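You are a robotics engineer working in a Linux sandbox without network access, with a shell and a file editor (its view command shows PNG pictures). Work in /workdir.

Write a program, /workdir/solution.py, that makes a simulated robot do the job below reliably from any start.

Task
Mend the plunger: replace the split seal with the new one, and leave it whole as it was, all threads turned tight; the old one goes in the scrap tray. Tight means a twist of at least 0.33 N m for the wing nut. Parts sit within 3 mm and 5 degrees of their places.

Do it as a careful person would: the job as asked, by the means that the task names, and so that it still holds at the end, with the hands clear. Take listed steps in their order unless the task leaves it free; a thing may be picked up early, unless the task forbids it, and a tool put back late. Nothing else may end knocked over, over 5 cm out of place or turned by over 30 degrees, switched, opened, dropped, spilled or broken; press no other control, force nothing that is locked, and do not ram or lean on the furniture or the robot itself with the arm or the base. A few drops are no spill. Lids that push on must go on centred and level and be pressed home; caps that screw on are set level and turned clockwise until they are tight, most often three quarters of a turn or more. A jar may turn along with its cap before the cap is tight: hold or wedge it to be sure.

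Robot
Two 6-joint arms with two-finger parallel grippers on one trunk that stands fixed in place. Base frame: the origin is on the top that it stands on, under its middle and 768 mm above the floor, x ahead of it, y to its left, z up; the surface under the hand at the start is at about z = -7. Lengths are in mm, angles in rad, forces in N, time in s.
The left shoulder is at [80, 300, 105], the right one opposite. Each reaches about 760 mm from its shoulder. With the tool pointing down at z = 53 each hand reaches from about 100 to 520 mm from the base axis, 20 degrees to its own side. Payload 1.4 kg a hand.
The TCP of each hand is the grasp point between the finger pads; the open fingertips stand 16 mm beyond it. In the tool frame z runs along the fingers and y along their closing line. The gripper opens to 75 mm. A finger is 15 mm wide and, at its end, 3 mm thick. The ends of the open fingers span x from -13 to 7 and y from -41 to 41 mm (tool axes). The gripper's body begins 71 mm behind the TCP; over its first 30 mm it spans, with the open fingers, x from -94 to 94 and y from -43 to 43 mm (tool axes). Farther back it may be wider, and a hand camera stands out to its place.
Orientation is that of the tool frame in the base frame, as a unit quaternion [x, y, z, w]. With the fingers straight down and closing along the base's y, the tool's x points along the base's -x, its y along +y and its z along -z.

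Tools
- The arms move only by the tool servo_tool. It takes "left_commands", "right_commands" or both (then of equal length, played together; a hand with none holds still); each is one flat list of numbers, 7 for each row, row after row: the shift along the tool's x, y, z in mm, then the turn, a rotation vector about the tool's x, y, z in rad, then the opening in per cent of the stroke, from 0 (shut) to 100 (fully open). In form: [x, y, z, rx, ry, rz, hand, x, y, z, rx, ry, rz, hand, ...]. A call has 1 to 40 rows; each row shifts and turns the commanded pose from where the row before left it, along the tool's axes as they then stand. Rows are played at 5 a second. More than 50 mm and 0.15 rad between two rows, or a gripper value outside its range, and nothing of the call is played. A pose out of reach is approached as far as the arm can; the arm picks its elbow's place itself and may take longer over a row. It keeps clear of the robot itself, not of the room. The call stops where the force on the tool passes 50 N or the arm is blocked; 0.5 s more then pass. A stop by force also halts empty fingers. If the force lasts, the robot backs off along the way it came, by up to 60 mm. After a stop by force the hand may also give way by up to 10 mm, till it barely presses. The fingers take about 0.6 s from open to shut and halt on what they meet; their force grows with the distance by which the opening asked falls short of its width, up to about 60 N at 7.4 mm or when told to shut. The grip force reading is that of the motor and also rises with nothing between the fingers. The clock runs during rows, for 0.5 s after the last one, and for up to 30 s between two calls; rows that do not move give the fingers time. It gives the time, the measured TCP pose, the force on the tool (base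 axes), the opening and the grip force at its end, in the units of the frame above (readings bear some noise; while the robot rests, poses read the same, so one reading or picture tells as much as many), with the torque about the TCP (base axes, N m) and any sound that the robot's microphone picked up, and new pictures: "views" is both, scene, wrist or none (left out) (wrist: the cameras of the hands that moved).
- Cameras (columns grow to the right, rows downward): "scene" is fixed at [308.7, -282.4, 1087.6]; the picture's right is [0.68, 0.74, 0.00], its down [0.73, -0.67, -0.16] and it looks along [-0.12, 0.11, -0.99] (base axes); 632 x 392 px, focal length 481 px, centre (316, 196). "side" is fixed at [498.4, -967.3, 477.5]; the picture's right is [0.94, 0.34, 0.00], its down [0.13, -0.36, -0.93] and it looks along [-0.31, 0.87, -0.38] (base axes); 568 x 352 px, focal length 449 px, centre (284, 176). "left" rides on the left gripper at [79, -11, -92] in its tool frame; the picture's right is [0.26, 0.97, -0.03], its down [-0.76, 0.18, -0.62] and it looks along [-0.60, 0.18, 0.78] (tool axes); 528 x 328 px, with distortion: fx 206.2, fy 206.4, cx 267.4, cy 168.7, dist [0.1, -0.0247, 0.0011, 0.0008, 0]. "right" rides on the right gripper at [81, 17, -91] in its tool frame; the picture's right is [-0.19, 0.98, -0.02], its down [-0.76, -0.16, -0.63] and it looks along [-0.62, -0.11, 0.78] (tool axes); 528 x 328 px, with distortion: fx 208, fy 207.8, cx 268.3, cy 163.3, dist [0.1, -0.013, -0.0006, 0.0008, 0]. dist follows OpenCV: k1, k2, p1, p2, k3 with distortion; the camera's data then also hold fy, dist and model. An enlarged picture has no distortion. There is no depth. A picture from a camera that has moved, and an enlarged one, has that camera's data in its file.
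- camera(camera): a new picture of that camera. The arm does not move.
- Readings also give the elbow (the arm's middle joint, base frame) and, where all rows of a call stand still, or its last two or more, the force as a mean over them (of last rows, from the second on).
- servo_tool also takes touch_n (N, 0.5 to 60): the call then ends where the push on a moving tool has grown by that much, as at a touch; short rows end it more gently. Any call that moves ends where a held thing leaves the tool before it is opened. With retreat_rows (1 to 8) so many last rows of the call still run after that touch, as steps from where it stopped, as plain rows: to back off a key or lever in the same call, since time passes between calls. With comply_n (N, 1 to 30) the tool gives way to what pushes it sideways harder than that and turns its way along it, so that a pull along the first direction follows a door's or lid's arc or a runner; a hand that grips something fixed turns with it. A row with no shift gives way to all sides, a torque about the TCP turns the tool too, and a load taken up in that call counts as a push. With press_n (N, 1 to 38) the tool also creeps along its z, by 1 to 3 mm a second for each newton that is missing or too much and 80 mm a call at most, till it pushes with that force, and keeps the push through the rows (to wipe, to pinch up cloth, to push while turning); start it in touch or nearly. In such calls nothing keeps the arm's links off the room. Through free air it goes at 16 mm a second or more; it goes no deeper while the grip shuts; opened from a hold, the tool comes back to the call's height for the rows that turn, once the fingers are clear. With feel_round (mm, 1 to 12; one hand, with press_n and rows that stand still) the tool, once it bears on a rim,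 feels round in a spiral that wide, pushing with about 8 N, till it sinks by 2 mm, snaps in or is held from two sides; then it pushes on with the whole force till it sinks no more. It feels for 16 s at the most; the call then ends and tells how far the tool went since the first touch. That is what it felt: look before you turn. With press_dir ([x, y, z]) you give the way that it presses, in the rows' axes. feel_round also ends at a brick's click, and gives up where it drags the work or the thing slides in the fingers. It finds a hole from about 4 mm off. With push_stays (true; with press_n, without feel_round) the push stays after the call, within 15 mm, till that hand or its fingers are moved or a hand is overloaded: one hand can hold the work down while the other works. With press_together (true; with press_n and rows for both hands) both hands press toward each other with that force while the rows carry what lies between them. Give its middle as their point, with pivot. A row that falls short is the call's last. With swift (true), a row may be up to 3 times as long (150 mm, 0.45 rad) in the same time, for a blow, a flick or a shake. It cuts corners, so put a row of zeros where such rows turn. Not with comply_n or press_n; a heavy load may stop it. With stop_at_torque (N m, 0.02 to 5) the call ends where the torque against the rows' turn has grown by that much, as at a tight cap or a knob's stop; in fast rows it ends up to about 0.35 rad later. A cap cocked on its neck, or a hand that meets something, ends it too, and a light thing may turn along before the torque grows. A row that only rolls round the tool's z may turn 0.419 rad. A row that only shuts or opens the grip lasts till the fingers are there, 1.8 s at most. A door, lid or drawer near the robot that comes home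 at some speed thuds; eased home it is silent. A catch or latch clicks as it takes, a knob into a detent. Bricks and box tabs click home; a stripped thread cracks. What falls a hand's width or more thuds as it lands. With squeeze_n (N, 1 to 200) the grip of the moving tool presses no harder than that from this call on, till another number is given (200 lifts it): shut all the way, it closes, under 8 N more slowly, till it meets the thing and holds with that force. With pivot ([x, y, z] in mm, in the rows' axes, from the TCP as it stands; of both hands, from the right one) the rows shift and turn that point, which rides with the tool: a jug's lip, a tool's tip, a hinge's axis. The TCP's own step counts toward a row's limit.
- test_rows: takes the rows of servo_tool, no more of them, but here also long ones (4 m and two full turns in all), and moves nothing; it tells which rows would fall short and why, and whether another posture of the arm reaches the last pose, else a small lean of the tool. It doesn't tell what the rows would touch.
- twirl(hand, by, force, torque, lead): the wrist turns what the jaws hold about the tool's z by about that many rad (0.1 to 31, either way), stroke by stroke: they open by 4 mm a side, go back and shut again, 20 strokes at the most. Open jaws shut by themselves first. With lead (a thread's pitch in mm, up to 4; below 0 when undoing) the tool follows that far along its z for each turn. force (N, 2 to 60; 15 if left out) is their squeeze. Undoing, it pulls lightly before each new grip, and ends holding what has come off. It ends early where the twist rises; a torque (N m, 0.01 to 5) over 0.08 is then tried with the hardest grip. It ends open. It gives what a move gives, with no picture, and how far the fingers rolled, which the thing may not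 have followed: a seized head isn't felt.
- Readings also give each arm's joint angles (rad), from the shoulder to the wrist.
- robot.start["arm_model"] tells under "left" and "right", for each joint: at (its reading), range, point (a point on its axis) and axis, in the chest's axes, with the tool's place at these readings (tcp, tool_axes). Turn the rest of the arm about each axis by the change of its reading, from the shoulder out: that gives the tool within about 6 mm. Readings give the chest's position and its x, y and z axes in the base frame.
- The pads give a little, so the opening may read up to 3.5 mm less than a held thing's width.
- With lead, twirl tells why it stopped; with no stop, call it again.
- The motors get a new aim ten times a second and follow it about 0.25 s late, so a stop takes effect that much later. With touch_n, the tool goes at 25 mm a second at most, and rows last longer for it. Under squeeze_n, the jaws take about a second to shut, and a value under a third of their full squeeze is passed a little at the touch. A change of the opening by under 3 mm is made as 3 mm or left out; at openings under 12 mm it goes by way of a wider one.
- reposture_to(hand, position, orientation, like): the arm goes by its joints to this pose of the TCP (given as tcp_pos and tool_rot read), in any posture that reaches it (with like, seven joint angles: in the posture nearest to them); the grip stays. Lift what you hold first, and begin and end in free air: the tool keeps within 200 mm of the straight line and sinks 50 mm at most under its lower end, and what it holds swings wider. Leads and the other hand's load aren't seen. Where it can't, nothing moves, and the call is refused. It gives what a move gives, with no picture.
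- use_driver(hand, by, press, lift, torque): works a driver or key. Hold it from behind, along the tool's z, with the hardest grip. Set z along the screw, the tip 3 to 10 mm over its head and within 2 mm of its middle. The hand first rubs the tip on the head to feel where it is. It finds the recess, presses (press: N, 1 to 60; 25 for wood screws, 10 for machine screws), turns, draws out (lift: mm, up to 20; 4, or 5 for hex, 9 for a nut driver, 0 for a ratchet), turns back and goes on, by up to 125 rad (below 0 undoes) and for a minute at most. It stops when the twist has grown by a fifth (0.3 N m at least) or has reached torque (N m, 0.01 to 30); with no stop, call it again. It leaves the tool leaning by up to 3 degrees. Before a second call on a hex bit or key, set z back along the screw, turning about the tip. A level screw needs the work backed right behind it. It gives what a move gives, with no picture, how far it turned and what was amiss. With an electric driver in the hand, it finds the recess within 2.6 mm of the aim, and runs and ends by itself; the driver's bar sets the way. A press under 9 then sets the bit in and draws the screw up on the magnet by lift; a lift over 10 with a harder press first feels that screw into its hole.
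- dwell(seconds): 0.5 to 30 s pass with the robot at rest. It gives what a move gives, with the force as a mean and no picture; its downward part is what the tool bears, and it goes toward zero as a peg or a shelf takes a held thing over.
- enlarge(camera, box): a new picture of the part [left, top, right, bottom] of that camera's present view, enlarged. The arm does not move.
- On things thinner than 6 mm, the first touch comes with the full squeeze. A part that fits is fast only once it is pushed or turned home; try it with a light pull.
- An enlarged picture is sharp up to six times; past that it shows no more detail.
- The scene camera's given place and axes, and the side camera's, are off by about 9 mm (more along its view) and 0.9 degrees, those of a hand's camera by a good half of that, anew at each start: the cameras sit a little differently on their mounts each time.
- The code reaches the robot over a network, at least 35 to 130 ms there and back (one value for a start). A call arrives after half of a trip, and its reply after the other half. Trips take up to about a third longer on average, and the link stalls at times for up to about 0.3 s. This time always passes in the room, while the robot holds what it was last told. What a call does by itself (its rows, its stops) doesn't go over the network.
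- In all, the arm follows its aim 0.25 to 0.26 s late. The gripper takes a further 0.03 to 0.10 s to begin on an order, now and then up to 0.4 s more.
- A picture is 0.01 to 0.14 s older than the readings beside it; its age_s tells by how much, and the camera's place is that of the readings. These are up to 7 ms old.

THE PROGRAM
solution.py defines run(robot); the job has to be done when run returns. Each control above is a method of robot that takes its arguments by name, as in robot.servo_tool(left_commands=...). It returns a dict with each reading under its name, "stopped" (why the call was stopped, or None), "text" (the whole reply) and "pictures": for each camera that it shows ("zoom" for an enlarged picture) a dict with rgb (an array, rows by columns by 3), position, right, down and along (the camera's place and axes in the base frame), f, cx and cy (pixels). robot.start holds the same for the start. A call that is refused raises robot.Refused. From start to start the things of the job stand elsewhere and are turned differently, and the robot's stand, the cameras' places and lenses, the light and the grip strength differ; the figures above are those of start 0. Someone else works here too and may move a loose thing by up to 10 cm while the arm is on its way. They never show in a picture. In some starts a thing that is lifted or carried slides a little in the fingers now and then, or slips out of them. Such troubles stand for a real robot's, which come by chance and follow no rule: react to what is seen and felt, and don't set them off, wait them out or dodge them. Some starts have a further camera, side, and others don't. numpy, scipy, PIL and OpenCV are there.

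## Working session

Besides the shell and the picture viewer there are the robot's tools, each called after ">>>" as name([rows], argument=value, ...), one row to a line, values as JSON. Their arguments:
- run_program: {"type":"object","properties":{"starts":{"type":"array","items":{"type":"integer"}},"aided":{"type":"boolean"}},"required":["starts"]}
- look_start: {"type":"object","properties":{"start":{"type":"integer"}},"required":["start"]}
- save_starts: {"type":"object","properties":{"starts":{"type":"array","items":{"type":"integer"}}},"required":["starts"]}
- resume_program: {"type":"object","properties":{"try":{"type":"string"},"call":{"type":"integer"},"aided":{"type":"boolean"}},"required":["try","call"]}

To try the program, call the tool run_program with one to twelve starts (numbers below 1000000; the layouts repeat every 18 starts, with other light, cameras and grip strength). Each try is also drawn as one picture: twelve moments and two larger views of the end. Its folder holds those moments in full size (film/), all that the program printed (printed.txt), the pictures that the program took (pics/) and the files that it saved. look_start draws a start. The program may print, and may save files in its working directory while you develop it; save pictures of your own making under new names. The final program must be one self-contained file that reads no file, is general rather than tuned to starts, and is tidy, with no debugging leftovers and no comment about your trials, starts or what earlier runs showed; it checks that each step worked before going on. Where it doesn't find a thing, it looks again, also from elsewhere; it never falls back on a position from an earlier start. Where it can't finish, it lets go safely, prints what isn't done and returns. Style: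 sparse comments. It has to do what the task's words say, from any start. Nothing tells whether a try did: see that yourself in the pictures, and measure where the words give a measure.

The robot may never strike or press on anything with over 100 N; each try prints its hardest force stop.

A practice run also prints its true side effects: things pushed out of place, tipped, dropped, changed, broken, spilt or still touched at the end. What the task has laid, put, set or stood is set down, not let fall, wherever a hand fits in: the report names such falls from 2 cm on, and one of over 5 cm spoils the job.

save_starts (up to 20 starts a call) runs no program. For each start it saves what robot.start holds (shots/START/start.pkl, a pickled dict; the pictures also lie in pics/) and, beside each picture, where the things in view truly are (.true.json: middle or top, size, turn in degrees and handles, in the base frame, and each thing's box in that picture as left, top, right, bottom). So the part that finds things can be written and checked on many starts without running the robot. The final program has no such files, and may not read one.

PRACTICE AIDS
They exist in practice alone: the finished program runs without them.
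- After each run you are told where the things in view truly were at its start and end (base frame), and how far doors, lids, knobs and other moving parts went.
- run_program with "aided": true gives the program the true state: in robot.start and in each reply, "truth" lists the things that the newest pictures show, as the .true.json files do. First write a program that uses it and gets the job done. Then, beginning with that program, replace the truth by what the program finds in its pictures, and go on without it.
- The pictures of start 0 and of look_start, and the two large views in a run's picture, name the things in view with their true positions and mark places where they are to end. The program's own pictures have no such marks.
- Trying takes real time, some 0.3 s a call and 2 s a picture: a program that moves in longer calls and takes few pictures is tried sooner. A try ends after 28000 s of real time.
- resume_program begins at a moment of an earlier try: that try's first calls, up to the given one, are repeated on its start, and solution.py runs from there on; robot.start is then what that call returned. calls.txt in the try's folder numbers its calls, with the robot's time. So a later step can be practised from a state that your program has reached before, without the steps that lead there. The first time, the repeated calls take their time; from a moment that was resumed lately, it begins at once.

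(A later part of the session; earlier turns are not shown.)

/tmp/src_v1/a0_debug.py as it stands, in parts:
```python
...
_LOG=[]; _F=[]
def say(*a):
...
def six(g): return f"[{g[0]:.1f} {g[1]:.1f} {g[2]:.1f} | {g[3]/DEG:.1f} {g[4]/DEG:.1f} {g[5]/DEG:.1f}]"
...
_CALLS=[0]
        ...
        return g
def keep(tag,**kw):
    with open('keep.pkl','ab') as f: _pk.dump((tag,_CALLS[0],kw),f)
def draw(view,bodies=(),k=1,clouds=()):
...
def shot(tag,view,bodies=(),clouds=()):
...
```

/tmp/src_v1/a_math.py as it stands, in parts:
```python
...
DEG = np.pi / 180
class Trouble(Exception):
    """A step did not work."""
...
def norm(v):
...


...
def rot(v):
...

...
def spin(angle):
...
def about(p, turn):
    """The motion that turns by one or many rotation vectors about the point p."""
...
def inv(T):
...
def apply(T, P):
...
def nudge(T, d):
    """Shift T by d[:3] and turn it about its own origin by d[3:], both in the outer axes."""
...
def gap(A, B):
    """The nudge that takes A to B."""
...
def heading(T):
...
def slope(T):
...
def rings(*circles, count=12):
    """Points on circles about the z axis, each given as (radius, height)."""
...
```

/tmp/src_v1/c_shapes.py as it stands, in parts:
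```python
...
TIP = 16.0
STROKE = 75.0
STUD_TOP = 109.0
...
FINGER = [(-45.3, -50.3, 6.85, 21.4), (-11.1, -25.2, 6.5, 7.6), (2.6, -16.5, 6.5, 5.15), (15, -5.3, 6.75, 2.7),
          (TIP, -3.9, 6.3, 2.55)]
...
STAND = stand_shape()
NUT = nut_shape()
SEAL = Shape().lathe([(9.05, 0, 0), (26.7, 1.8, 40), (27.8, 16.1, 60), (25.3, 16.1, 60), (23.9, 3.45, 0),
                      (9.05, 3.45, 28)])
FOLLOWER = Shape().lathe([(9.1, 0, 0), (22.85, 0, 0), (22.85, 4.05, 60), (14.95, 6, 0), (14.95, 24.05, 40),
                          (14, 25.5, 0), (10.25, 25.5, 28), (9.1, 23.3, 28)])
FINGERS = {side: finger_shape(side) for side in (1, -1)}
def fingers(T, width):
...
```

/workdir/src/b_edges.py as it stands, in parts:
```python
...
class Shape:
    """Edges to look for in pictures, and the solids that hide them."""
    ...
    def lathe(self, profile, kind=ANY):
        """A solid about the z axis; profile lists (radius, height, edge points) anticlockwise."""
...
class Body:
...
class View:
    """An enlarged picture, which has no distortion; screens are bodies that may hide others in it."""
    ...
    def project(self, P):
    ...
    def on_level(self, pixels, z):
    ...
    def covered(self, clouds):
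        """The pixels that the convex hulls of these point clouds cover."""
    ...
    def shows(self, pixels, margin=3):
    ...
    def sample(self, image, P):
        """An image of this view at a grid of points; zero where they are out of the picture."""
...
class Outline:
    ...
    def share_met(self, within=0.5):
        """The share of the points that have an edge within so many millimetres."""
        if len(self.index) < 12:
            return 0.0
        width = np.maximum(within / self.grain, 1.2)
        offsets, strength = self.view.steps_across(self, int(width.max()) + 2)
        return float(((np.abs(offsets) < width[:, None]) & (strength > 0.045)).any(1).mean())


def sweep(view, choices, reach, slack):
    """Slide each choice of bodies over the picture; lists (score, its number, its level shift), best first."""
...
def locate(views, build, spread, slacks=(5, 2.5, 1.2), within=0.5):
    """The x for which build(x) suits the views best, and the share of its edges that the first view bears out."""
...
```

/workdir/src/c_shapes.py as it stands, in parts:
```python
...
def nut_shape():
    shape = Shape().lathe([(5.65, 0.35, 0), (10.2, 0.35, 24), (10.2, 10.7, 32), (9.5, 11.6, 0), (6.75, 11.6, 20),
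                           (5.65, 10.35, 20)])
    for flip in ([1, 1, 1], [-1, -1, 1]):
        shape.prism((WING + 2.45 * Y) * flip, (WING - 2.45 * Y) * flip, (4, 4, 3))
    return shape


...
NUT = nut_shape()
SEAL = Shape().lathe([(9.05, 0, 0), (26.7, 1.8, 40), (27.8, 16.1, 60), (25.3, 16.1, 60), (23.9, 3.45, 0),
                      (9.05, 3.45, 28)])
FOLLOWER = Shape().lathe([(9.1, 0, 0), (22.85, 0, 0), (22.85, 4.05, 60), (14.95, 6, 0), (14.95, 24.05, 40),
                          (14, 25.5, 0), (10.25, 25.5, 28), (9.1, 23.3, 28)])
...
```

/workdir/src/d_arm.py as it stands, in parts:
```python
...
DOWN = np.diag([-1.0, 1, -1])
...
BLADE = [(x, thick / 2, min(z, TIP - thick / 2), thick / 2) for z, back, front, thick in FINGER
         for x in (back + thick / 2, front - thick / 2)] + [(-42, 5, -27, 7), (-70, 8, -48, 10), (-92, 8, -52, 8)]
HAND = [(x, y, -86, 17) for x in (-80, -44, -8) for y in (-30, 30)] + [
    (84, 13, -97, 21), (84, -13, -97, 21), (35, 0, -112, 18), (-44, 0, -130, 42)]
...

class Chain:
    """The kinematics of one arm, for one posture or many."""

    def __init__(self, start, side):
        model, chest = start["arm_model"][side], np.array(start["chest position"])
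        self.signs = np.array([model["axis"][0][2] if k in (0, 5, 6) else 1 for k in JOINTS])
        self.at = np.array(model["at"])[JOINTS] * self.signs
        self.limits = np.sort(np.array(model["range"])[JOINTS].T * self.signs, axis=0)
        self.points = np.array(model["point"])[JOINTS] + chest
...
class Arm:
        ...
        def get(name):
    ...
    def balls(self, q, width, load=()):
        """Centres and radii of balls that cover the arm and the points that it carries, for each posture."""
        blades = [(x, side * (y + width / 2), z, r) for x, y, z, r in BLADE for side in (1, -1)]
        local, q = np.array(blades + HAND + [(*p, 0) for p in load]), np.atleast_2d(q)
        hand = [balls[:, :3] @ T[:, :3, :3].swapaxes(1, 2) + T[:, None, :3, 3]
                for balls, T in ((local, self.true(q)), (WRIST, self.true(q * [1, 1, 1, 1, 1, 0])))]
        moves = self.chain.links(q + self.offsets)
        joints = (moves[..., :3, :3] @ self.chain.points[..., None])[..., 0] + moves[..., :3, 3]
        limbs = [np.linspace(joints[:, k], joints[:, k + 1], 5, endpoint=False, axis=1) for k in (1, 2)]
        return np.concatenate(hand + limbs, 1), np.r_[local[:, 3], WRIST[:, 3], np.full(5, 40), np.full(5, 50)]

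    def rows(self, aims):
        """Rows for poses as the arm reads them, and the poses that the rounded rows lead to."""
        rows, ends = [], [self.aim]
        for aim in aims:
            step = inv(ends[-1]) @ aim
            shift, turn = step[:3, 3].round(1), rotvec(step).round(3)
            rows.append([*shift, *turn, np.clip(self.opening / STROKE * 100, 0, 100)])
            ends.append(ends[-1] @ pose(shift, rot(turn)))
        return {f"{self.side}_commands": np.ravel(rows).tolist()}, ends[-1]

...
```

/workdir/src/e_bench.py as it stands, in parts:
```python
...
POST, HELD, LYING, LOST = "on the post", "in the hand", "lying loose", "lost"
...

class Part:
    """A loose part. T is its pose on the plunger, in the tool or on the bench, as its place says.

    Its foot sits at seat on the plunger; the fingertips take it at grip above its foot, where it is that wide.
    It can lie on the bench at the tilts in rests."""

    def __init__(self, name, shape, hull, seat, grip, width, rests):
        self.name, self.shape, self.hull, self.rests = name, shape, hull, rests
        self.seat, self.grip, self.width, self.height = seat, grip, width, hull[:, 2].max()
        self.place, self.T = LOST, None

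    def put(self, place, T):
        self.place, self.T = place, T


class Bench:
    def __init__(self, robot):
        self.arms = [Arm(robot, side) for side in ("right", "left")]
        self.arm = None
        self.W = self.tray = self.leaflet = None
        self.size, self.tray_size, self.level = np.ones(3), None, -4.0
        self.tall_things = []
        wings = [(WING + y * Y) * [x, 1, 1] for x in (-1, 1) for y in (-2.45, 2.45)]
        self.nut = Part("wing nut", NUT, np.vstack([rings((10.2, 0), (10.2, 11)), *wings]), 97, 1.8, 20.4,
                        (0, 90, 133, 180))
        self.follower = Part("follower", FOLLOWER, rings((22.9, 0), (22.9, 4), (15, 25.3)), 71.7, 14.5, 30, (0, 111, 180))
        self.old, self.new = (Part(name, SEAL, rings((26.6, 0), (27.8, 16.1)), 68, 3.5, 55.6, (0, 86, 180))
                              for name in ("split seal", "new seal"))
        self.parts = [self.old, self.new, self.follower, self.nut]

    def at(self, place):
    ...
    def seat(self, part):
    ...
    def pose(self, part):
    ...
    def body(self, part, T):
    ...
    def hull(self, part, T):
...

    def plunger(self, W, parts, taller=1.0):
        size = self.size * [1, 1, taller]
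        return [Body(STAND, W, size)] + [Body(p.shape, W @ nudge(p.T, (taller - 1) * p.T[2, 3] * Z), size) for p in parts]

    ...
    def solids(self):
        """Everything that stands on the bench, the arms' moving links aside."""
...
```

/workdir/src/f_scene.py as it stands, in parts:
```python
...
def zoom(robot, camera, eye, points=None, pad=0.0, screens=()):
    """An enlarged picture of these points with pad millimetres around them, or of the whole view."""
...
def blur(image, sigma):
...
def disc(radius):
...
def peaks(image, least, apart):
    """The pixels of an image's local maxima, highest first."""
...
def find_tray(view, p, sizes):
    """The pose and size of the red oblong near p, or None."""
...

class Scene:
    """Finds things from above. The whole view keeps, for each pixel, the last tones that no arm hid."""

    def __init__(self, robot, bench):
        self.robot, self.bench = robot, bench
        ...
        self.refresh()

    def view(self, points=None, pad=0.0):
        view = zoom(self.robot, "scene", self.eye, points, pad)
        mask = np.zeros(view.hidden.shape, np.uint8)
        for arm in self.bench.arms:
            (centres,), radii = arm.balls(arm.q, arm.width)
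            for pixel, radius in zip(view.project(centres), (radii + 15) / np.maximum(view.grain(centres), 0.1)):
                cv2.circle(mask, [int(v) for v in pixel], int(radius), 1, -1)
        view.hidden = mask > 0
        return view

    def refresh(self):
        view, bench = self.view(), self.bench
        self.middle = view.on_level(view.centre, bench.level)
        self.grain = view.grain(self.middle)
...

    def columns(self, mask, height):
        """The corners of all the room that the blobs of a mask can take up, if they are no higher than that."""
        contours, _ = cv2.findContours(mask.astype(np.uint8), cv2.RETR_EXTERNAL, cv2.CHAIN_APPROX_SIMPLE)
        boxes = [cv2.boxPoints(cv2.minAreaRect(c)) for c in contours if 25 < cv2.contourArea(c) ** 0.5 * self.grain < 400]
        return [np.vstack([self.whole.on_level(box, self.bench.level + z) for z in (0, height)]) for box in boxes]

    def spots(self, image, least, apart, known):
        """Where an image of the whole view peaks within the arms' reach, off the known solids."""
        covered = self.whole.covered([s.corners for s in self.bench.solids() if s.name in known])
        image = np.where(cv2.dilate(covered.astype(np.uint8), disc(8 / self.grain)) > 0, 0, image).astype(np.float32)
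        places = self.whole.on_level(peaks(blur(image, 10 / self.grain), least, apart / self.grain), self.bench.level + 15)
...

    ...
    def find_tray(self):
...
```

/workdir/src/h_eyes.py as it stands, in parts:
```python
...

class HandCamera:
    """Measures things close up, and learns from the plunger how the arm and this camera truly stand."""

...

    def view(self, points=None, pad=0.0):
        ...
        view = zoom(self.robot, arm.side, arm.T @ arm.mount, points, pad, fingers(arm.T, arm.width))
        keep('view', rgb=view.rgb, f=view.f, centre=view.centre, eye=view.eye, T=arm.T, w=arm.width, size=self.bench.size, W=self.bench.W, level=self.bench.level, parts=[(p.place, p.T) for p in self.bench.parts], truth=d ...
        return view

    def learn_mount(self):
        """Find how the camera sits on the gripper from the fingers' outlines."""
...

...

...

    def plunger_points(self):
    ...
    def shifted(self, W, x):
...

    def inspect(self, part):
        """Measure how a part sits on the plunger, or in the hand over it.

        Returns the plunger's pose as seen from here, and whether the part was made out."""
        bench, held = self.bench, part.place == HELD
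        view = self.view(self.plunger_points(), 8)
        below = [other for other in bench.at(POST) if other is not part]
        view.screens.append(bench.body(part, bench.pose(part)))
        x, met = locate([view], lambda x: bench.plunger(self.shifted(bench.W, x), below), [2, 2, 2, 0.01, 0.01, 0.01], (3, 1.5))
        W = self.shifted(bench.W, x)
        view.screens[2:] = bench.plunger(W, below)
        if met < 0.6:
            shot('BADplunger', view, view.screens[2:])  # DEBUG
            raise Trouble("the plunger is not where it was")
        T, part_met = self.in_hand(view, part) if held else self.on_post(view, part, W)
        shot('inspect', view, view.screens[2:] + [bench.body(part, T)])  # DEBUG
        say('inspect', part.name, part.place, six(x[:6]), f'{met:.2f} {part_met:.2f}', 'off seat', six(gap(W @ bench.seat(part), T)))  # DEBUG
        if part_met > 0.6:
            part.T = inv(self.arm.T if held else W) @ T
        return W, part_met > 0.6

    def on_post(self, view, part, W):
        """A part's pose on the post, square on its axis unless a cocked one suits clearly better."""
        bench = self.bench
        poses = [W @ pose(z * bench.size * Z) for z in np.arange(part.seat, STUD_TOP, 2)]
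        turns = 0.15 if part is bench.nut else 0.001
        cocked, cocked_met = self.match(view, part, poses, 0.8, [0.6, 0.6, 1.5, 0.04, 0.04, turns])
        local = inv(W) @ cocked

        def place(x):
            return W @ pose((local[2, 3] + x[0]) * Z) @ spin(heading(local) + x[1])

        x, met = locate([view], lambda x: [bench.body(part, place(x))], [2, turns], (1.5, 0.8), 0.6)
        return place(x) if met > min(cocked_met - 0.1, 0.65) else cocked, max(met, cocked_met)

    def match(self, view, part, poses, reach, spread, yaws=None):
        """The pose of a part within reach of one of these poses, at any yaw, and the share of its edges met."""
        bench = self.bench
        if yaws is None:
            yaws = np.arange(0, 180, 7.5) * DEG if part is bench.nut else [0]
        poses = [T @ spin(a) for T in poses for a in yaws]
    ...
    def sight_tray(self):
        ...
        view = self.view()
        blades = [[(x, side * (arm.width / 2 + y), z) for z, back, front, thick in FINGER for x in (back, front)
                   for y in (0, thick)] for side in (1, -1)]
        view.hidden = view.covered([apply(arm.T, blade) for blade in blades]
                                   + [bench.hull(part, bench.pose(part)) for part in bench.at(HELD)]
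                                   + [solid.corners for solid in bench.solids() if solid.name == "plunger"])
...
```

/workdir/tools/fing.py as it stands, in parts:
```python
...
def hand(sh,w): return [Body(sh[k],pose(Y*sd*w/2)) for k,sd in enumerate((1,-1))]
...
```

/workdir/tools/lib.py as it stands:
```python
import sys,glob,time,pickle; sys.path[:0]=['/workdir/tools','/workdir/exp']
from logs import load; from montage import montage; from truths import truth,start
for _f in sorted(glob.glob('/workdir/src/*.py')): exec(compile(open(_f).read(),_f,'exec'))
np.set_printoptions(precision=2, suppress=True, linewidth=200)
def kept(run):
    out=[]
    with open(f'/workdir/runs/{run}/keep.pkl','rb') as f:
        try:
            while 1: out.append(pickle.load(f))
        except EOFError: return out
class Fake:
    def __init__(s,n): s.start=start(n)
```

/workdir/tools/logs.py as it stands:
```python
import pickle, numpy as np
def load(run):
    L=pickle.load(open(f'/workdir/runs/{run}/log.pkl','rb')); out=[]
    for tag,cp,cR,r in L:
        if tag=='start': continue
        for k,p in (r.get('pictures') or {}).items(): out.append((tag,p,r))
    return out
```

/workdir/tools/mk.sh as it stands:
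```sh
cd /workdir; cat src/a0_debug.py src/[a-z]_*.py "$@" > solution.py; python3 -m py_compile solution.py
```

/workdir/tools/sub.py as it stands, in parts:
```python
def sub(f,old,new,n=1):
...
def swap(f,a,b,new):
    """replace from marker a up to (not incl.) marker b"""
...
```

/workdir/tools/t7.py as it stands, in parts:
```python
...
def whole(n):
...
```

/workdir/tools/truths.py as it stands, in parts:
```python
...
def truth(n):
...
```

View /tmp/m.png

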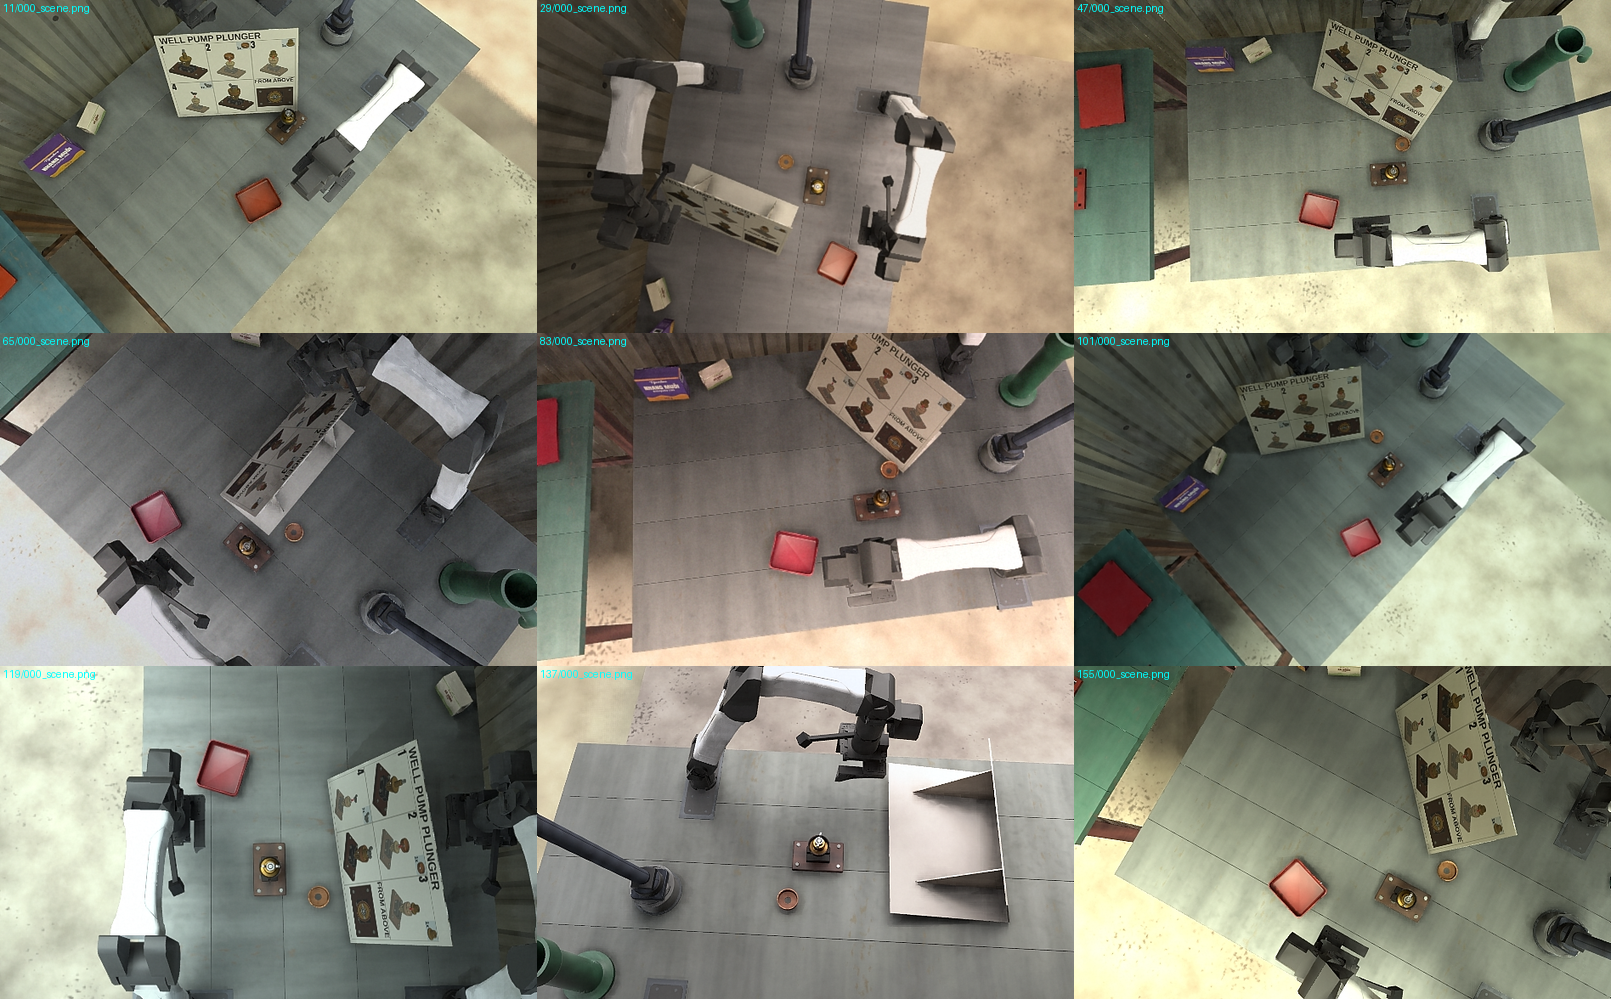

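```bash
cd /workdir
grep -h 'nut entered\|NOT CAUGHT' runs/01[48]_start*/log.txt; grep -h -A1 'nut entered' runs/018_start*/log.txt | head -0; for n in 0 3 12 15; do grep -v '^   #' runs/018_start$n/log.txt | grep -A3 'nut entered' | tail -2 | cut -c60-; done; python3 - <<'E'
exec(open('tools/lib.py').read())
for n in (0,3,4,8,12,15,13,17,6,7):
    out=[]
    for tag,c,kw in kept(f'018_start{n}'):
        v=View(dict(f=kw['f'],cx=kw['centre'][0]+.5,cy=kw['centre'][1]+.5,rgb=kw['rgb']),kw['eye'],fingers(kw['T'],kw['w']))
        for i in (0,1):
            pl,T=kw['parts'][i]
            if pl==LOST or kw['parts'][2][0]!=LYING: continue
            T=(kw['W'] if pl==POST else kw['T'] if pl==HELD else np.eye(4))@T
            P=apply(T,rings((26,8),(18,2),count=16)*kw['size'])
            if v.shows(v.project(P)).all():
                t=np.median(v.sample(v.tones,P[None])[0],0); out.append(f"{'ON'[i]}{pl[:2]} {t[0]:.1f},{t[1]:.2f},{t[2]:.2f}")
    print(n,' | '.join(out))
E
tail -3 runs/018_start9/log.txt | cut -c1-300; python3 -c "
import sys;sys.path.insert(0,'tools')
from truths import *;print(truth(9)['new seal'],truth(9)['wing nut'])"
```

```text
nut entered 3.3624265298386433 4.643249943127657
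nut entered 2.248614894033466 5.7163235501958525
nut entered 3.594299445537871 4.402910903976817
nut entered 2.530844642984121 5.525725696347095
nut entered 4.622139598497498 3.412424188889503
0.87 0.92 off seat [-0.0 0.0 9.4 | -0.3 0.2 162.5]
] 0.84 0.94 off seat [-0.0 0.0 8.4 | -0.5 0.5 163.2]
] 0.82 0.85 off seat [0.9 1.7 8.0 | 0.8 -2.1 143.5]
 0.86 0.86 off seat [0.9 0.9 7.9 | 0.1 -2.0 142.4]
0.78 0.89 off seat [-0.0 -0.0 8.2 | -0.1 -0.4 73.4]
.79 0.94 off seat [-0.0 -0.1 7.5 | -0.1 -0.5 71.4]
.0] 0.87 0.89 off seat [-0.0 0.0 9.1 | -0.1 0.1 27.1]
.0] 0.89 0.92 off seat [-0.0 0.0 8.4 | -0.1 0.1 27.5]
0 Oon 4.4,0.06,0.03 | Oin 4.4,0.06,0.04 | Oin 4.5,0.07,0.04 | Nly 4.7,0.26,0.29 | Oly 4.6,0.08,0.05 | Nly 4.9,0.30,0.31 | Nin 4.8,0.30,0.31 | Nin 4.7,0.30,0.31 | Non 4.7,0.28,0.28
3 Oon 4.3,0.04,0.08 | Oin 4.1,0.04,0.08 | Oin 4.3,0.05,0.08 | Oly 4.3,0.05,0.08 | Nly 4.3,0.19,0.40 | Nin 4.1,0.17,0.36 | Nin 4.5,0.22,0.51 | Non 4.6,0.21,0.46
4 Oon 4.4,0.02,0.08 | Nly 4.8,0.22,0.48 | Oin 4.5,0.02,0.07 | Nly 4.5,0.02,0.07 | Oin 4.5,0.02,0.07 | Oly 4.4,0.02,0.06 | Nly 4.8,0.20,0.46 | Nin 4.7,0.20,0.44 | Nin 4.8,0.22,0.51 | Non 4.6,0.21,0.46
8 Oon 4.3,0.09,0.15 | Oin 4.3,0.09,0.15 | Oin 4.1,0.08,0.12 | Oly 4.2,0.09,0.13 | Nly 4.7,0.28,0.56 | Nin 4.5,0.25,0.50 | Nin 4.6,0.29,0.62 | Non 4.5,0.27,0.55
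12 Oon 4.2,0.06,0.03 | Oin 4.0,0.04,0.04 | Oin 4.5,0.09,0.05 | Oly 4.6,0.09,0.04 | Nly 4.5,0.28,0.31 | Nin 4.4,0.26,0.28 | Nin 4.1,0.27,0.30 | Non 4.4,0.27,0.29
15 Oon 4.5,0.08,0.04 | Oin 4.4,0.07,0.05 | Oin 4.2,0.04,0.03 | Oly 4.4,0.07,0.05 | Nly 4.9,0.31,0.36 | Nin 4.8,0.31,0.36 | Nin 4.8,0.31,0.35 | Non 4.8,0.30,0.33
13 Oon 4.5,0.13,0.42
17 Oon 4.7,0.13,0.54 | Nly 4.7,0.24,0.45
6 Oon 4.3,0.05,0.10
7 
park room [106.77  94.06 102.56 104.2  143.07  83.87  94.77 130.99 153.12 130.09 123.35 119.67]
travel [ 327.42 -262.39   43.62] 369 26
   #143 t=269 travel<park n=40 p=[ 234.5 -239.    91. ] roll=31 err=[-92.3 22.3 47.7 | 0.2 0.1 42.5] F=[-2.3 -0.4 -1.4] T=[-0.01 -0.02 -0.04] w=0.0 g=42.0  stopped in row 24 (right hand): the held thing left the tool; the commanded pose is now the measured one 
{'name': 'new seal', 'centre': [113.0, -106.0, 8.0], 'size': [46.0, 45.0, 16.0], 'yaw': 170.0, 'tilt': 0, 'foot_top_z': [0.0, 16.0]} {'name': 'wing nut', 'centre': [256.0, -82.0, 104.0], 'size': [36.0, 16.0, 19.0], 'yaw': 1.0, 'tilt': 0, 'foot_top_z': [95.0, 114.0]}
```

```bash
cd /workdir && cat tools/sub.py && rm -rf /tmp/src_v2 && cp -r src /tmp/src_v2 && python3 - <<'E'
import re
def rep(f,a,b):
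    s=open(f'src/{f}.py').read(); assert s.count(a)==1,(f,a,s.count(a)); open(f'src/{f}.py','w').write(s.replace(a,b))
def cut(f,a,b,new):
    s=open(f'src/{f}.py').read(); i=s.index(a); j=s.index(b,i) if b else len(s); open(f'src/{f}.py','w').write(s[:i]+new+s[j:])

rep('b_edges','''        return float(((np.abs(offsets) < width[:, None]) & (strength > 0.045)).any(1).mean())''',
'''        return float(((np.abs(offsets) < width[:, None]) & (strength > 0.045)).any(1).sum() / max(len(width), 45))''')
rep('c_shapes','SEAL = Shape().lathe([(9.05, 0, 0),','SEAL = Shape().lathe([(9.05, 0, 28),')
rep('c_shapes','[(9.1, 0, 0), (22.85, 0, 0),','[(9.1, 0, 28), (22.85, 0, 40),')
rep('c_shapes','[(5.65, 0.35, 0),','[(5.65, 0.35, 20),')

# ---- arm
rep('d_arm','''    def rows(self, aims):''','''    def lowest(self, T, width):
        """How high the fingertips, and the rest of the hand, stand at their lowest at a tool pose."""
        balls = hand_balls(width)
        heights = apply(T, balls[:, :3])[:, 2] - balls[:, 3]
        return heights[balls[:, 2] > 0].min(), heights[balls[:, 2] < -20].min()

    def rows(self, aims):''')
cut('d_arm','    def lowest(self','    def rows(self','')
rep('d_arm','''        blades = [(x, side * (y + width / 2), z, r) for x, y, z, r in BLADE for side in (1, -1)]
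        local, q = np.array(blades + HAND + [(*p, 0) for p in load]), np.atleast_2d(q)''',
'''        local, q = hand_balls(width, load), np.atleast_2d(q)''')
rep('d_arm','''class Chain:''','''def hand_balls(width, load=()):
    blades = [(x, side * (y + width / 2), z, r) for x, y, z, r in BLADE for side in (1, -1)]
    return np.array(blades + HAND + [(*p, 0) for p in load])


def lowest(T, width):
    """The least heights of the fingertips and of the rest of the hand at a tool pose."""
    balls = hand_balls(width)
    heights = apply(T, balls[:, :3])[:, 2] - balls[:, 3]
    return heights[balls[:, 2] > 0].min(), heights[balls[:, 2] < -20].min()


class Chain:''')

# ---- bench
cut('e_bench','class Part:','    def put(self','''class Part:
    """A loose part. T is its pose on the plunger, in the tool or on the bench, as its place says.

    Its foot sits at seat on the plunger. The fingertips take it at grip above its foot, where it is that wide;
    if it lies tipped over, they take it where it is widest."""

    def __init__(self, name, shape, hull, seat, grip, width, widest):
        self.name, self.shape, self.hull, self.widest = name, shape, hull, widest
        self.seat, self.grip, self.width, self.height = seat, grip, width, hull[:, 2].max()
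        self.place, self.T = LOST, None

''')
cut('e_bench','        self.nut = Part(','        self.parts =','''        self.nut = Part("wing nut", NUT, np.vstack([rings((10.2, 0), (10.2, 11)), *wings]), 97, 1.8, 20.4, 13)
        self.follower = Part("follower", FOLLOWER, rings((22.9, 0), (22.9, 4), (15, 25.3)), 71.7, 14.5, 30, 2)
        self.old, self.new = (Part(name, SEAL, rings((26.6, 0), (27.8, 16.1)), 68, 3.5, 55.6, 10)
                              for name in ("split seal", "new seal"))
''')
rep('e_bench','''    def plunger(self, W''','''    def floor(self, part, T):
        return self.hull(part, T)[:, 2].min()

    def resting(self, part, place, R):
        """The pose of a part that is turned by R and rests on the level of a place, with its middle over it."""
        T = pose(R=R[:3, :3])
        return nudge(T, place - [*self.middle(part, T)[:2], self.floor(part, T)])

    def plunger(self, W''')

# ---- eyes
rep('f_scene','''class Scene:
''','''def tilts(*angles):
    """Rotations that tilt by these many degrees to all sides."""
    return [rot(turn) for a in np.array(angles) * DEG
            for turn in rings((a, 0), count=max(int(17 * np.sin(a) ** 0.7), 1))]


class Eye:
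    """What both cameras can do with their view(points, pad)."""

    def match(self, view, part, poses, reach, spread, yaws=range(0, 180, 7), tries=3):
        """The pose of a part within reach of one of these poses, and the share of its edges met."""
        bench = self.bench
        poses = [T @ spin(a * DEG) for T in poses for a in (yaws if part is bench.nut else [0])]
        found, slack = [(poses[0], 0.0)], max(1.5, 22 * spread[3])
        for _, k, shift in sweep(view, [[bench.body(part, T)] for T in poses], reach, slack)[:tries]:
            rough = nudge(poses[k], shift)
            x, met = locate([view], lambda x: [bench.body(part, nudge(rough, x))], spread, (slack, 0.8))
            found.append((nudge(rough, x), met))
            if met > 0.8 and (tries <= 3 or met > 0.92):
                break
        return max(found, key=lambda entry: entry[1])

    def recognise(self, part, T):
        """Like match, for a part that lies near T, on any of its sides."""
        bench = self.bench
        view = self.view([bench.middle(part, T)], 55)
        view.screens += bench.plunger(bench.W, bench.at(POST))
        sway = 0.015 if slope(T) < 3 * DEG else 0.06
        place = np.r_[bench.middle(part, T)[:2], bench.floor(part, T)]
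        best, met = self.match(view, part, [T], 35, [2, 2, 3, sway, sway, 0.08])
        first = met  # DEBUG
        if met < 0.9:
            poses = [bench.resting(part, place, R) for R in tilts(0, 22, 45, 67, 88, 111, 133, 157, 180)]
            other, other_met = self.match(view, part, poses, 35, [3, 3, 4, 0.12, 0.12, 0.12], range(0, 180, 23), 8)
            if other_met > met + 0.04:
                best, met = other, other_met
        if any(norm((bench.middle(part, best) - bench.middle(known, known.T))[:2]) < 15
               for known in bench.at(LYING) if known is not part):
            met = 0.0
        say('recognise', type(self).__name__, part.name, bench.middle(part, best), f'tilt {slope(best) / DEG:.0f} {first:.2f} {met:.2f}', true_of(self.robot, part))  # DEBUG
        shot('sight', view, [bench.body(part, best)])  # DEBUG
        keep('recognise', view=view, part=bench.parts.index(part), T=T, size=bench.size, W=bench.W, truth=dict(self.robot.truth))  # DEBUG
        return best, met, view

    def marks(self, near, reach):
        """Places about near where something that is not known stands out from the bench, likeliest first."""
        bench, cell = self.bench, 2.5
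        view = self.view(near + rings((reach, 0)))
        steps = np.arange(-reach - 60, reach + 60, cell)
        grid = near + np.dstack([*np.meshgrid(steps, steps), np.full((len(steps),) * 2, 8)])
        known = view.hidden | view.covered([s.corners for s in bench.solids() if s.name not in ("leaflet", "tall thing")])
        clear = cv2.erode(view.sample(~known, grid), disc(2)) > 0.99
        tones = view.sample(view.tones - np.median(view.tones, axis=(0, 1)), grid)
        tones = np.clip(128 + 100 * tones, 0, 255).astype(np.uint8)
        contrast = np.minimum(np.linalg.norm(cv2.absdiff(tones, cv2.medianBlur(tones, 35)), axis=2) / 100, 0.3)
        weight = blur(contrast * clear, 8 / cell) / (1 + np.linalg.norm(grid - near, axis=2) / 250)
        _LOG.append(1); cv2.imwrite(f'v{len(_LOG):03d}_{_CALLS[0]}_marks.jpg', np.hstack([view.sample(view.rgb, grid)[..., ::-1], np.dstack([weight * 1500, weight * 1500, ~clear * 90])]))  # DEBUG
        return [grid[v, u] - 8 * Z for u, v in peaks(weight, 0.035, 25 / cell)]

    def search(self, part, near, reach):
        """Look for a part about a place on the bench. True if it was found."""
        bench = self.bench
        ledges = [bench.tray[:3, 3] + 3 * Z, *apply(bench.W, np.array([(-45, 0, 10), (45, 0, 10), (0, -45, 0), (0, 45, 0)]) * bench.size)]
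        ledges = sorted((p for p in ledges if norm(p - near) < reach), key=lambda p: norm(p - near))
        marks, found = self.marks(near, reach), (None, 0.68)
        for place in marks[:2] + ledges + marks[2:5]:
            found = max(found, self.recognise(part, pose(place)), key=lambda entry: entry[1])
            if found[1] > 0.84:
                break
        if found[0] is not None:
            part.put(LYING, found[0])
        return found[0] is not None


class Scene(Eye):
''')
cut('f_scene','    def columns(self','    def spots(self','''    def columns(self, mask, height):
        """The corners of the upright things, at most that high, that show as the blobs of a mask."""
        ground = self.whole.ground(self.bench.level)
        feet = mask & np.all([self.whole.sample(~mask & ~self.whole.hidden, ground + z * Z) < 0.5 for z in (60, 120)], axis=0)
        contours, _ = cv2.findContours(feet.astype(np.uint8), cv2.RETR_EXTERNAL, cv2.CHAIN_APPROX_SIMPLE)
        circles = [cv2.minEnclosingCircle(c) for c in contours if 20 < cv2.contourArea(c) ** 0.5 * self.grain < 150]
        return [self.whole.on_level(middle, self.bench.level) + rings((r * self.grain, 0), (r * self.grain, height))
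                for middle, r in circles]

''')
rep('h_eyes','class HandCamera:','class HandCamera(Eye):')
cut('h_eyes','        keep(\'view\'','        return view','''        blades = [[(x, side * (arm.width / 2 + y), z) for z, back, front, thick in FINGER for x in (back, front)
                   for y in (0, thick)] for side in (1, -1)]
        view.hand = view.covered([apply(arm.T, blade) for blade in blades])
''')
E
echo
```

```text
def sub(f,old,new,n=1):
    f='/workdir/src/'+f if '/' not in f else f
    s=open(f).read(); assert s.count(old)>=1,('missing',f,old[:60]); assert n==0 or s.count(old)==n,('count',s.count(old),f,old[:60]); open(f,'w').write(s.replace(old,new))
def swap(f,a,b,new):
    """replace from marker a up to (not incl.) marker b"""
    f='/workdir/src/'+f if '/' not in f else f
    s=open(f).read(); i=s.index(a); j=s.index(b,i+1) if b else len(s); open(f,'w').write(s[:i]+new+s[j:])
```

```bash
cd /workdir && python3 - <<'E'
import sys; sys.path.insert(0,'tools')
from sub import *
swap('h_eyes.py','    def view(self','    def learn_mount','''    def view(self, points=None, pad=0.0):
        arm = self.arm
        return zoom(self.robot, arm.side, arm.T @ arm.mount, points, pad, fingers(arm.T, arm.width))

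    def bench_view(self, points=None, pad=0.0):
        arm, bench, view = self.arm, self.bench, self.view(points, pad)
        blades = [[(x, side * (arm.width / 2 + y), z) for z, back, front, thick in [*FINGER, (-60, -100, 7, 24)]
                   for x in (back, front + 1) for y in (-1, thick + 1)] for side in (1, -1)]
        view.hidden = view.covered([apply(arm.T, blade) for blade in blades]
                                   + [bench.hull(part, bench.pose(part)) for part in bench.at(HELD)])
        return view

''')
swap('h_eyes.py','    def inspect(self',None,'''    def inspect(self, part):
        """Measure how a part sits on the plunger, or in the hand over it.

        Returns the plunger's pose as seen from here, and whether the part was made out."""
        bench, held = self.bench, part.place == HELD
        view = self.view(self.plunger_points(), 8)
        below = [other for other in bench.at(POST) if other is not part]
        view.screens += [bench.body(other, bench.pose(other)) for other in {part, *bench.at(HELD)}]
        x, met = locate([view], lambda x: bench.plunger(self.shifted(bench.W, x), below), [2, 2, 2, 0.01, 0.01, 0.01], (3, 1.5))
        W = self.shifted(bench.W, x)
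        view.screens[2:] = bench.plunger(W, below)
        keep('inspect', view=view, part=bench.parts.index(part), parts=[(p.place, p.T) for p in bench.parts], size=bench.size, W=W, T=self.arm.T, truth=dict(self.robot.truth))  # DEBUG
        if met < 0.55:
            shot('BADplunger', view, view.screens[2:])  # DEBUG
            raise Trouble("the plunger is not where it was")
        T, part_met = self.in_hand(view, part) if held else self.on_post(view, part, W)
        shot('inspect', view, view.screens[2:] + [bench.body(part, T)])  # DEBUG
        say('inspect', part.name, part.place, six(x[:6]), f'{met:.2f} {part_met:.2f}', 'off seat', six(gap(W @ bench.seat(part), T)), f'tilt {slope(T) / DEG:.0f}', true_of(self.robot, part))  # DEBUG
        if part_met > SURE:
            part.T = inv(self.arm.T if held else W) @ T
        return W, part_met > SURE

    def on_post(self, view, part, W):
        """A part's pose on the post, square on its axis unless a cocked one suits clearly better."""
        bench = self.bench
        poses = [W @ pose(z * bench.size * Z) for z in np.arange(part.seat, STUD_TOP + 2, 2)]
        turns = 0.15 if part is bench.nut else 0.001
        cocked, cocked_met = self.match(view, part, poses, 0.8, [0.6, 0.6, 1.5, 0.04, 0.04, turns])
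        if cocked_met < 0.75:
            poses = [T @ pose(R=R) for T in poses[::-2] for R in tilts(0, 14, 28)]
            other = self.match(view, part, poses, 4, [1.5, 1.5, 2, 0.08, 0.08, turns], range(0, 180, 15), 5)
            cocked, cocked_met = other if other[1] > max(cocked_met, SURE) + 0.06 else (cocked, cocked_met)
        local = inv(W) @ cocked

        def place(x):
            return W @ pose((local[2, 3] + x[0]) * Z) @ spin(heading(local) + x[1])

        x, met = locate([view], lambda x: [bench.body(part, place(x))], [2, turns], (1.5, 0.8), 0.6)
        return place(x) if met > min(cocked_met - 0.1, 0.65) else cocked, max(met, cocked_met)

    def in_hand(self, view, part):
        T = self.bench.pose(part)
        spread = [1.2, 1.2, 1.5, 0.03, 0.03, 0.08]
        found = self.match(view, part, [T], 4, spread, range(-28, 29, 7))
        if found[1] < 0.72:
            pads, axis = apply(self.arm.T, PAD), self.arm.T[:3, 1]
            poses = [nudge(about(pads, a * DEG * axis) @ T, dz * Z) for a in range(-90, 91, 10) for dz in (0, -5)]
            found = max(found, self.match(view, part, poses, 12, np.multiply(spread, 2), range(-28, 29, 14)), key=lambda e: e[1])
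        return found

    def check_grip(self, part):
        """Measure how a part sits in the hand. True if it was made out."""
        view = self.view(self.bench.hull(part, self.bench.pose(part)), 10)
        T, met = self.in_hand(view, part)
        say('held', part.name, six(gap(self.bench.pose(part), T)), f'tilt {slope(pose(R=DOWN) @ inv(self.arm.T) @ T) / DEG:.0f} {met:.2f}', true_of(self.robot, part))  # DEBUG
        shot('held', view, [self.bench.body(part, T)])  # DEBUG
        keep('held', view=view, part=self.bench.parts.index(part), inhand=part.T, size=self.bench.size, T=self.arm.T, truth=dict(self.robot.truth))  # DEBUG
        if met > SURE:
            part.T = inv(self.arm.T) @ T
        return met > SURE

    def seal_clings(self):
        """Whether the split seal hangs under the follower in the hand."""
        bench = self.bench
        T = bench.pose(bench.follower) @ inv(bench.seat(bench.follower)) @ bench.seat(bench.old)
        view = self.view(bench.hull(bench.old, T), 10)
        view.screens.append(bench.body(bench.follower, bench.pose(bench.follower)))
        poses = [T] + [nudge(T, -3 * Z) @ pose(R=R) for R in tilts(7)]
        T, met = self.match(view, bench.old, poses, 1, [0.7, 0.7, 1.2, 0.04, 0.04, 0.001])
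        say('clings', f'{met:.2f}', true_of(self.robot, bench.old), true_of(self.robot, bench.follower))  # DEBUG
        shot('clings', view, [bench.body(bench.old, T)])  # DEBUG
        if met > 0.65:
            bench.old.put(HELD, inv(self.arm.T) @ T)
        return met > 0.65

    def sight(self, part):
        """Measure a part that lies about where it is thought to."""
        bench = self.bench
        T, met, view = self.recognise(part, part.T)
        part.place, seen = LOST, part
        if met > SURE:
            if part.shape is SEAL:
                wall = apply(T, rings((26, 8), (18, 2), count=16) * bench.size)
                seen = bench.new if np.median(view.sample(view.tones[..., 1:].sum(2), wall[None])) > 0.38 else bench.old
            if seen.place in (LOST, LYING):
                seen.put(LYING, T)
        if part.place == LOST:
            raise Trouble(f"the {part.name} is not where it should lie")

    def sight_tray(self):
        """Measure where the tray stands. True if it was made out."""
        bench, view = self.bench, self.bench_view()
        view.hidden |= view.covered([solid.corners for solid in bench.solids() if solid.name in ("plunger", bench.old.name)])
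        found = find_tray(view, bench.tray[:3, 3], [bench.tray_size])
        if found:
            bench.tray = found[0]
        return bool(found)
''')
sub('h_eyes.py','class HandCamera(Eye):','SURE = 0.6  # the share of its edges by which a part counts as seen\n\n\nclass HandCamera(Eye):')
sub('c_shapes.py','STROKE = 75.0','PAD = np.array([0, 0, 10.5])\nSTROKE = 75.0')
s=open('src/f_scene.py').read()
s=s.replace('self.view(','self.bench_view(').replace('def view(self','def bench_view(self').replace('with their view(points, pad).','with their bench_view(points, pad), in which the robot is masked.')
open('src/f_scene.py','w').write(s)
sub('a0_debug.py','''def keep(tag,**kw):
''','''def true_of(robot,part):
    t=robot.truth.get('brass follower' if part.name=='follower' else part.name)
    return f"TRUE {t['centre']} t{t['tilt']}" if t else ''
def keep(tag,**kw):
    if 'view' in kw:
        v=kw['view']; S=[STAND,NUT,SEAL,FOLLOWER,FINGERS[1],FINGERS[-1]]
        kw['view']=dict(jpg=cv2.imencode('.png',v.rgb)[1],f=v.f,centre=v.centre,eye=v.eye,hidden=np.packbits(v.hidden),screens=[(S.index(b.shape),b.out) for b in v.screens])
''')
E
cat >> tools/lib.py <<'E'

def unview(d):
    rgb=cv2.imdecode(d['jpg'],1); S=[STAND,NUT,SEAL,FOLLOWER,FINGERS[1],FINGERS[-1]]
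    v=View(dict(f=d['f'],cx=d['centre'][0]+.5,cy=d['centre'][1]+.5,rgb=rgb),d['eye'],[Body(S[k],T) for k,T in d['screens']])
    v.hidden=np.unpackbits(d['hidden'])[:v.hidden.size].reshape(v.hidden.shape)>0
    return v
E
```

```text
(no output)
```

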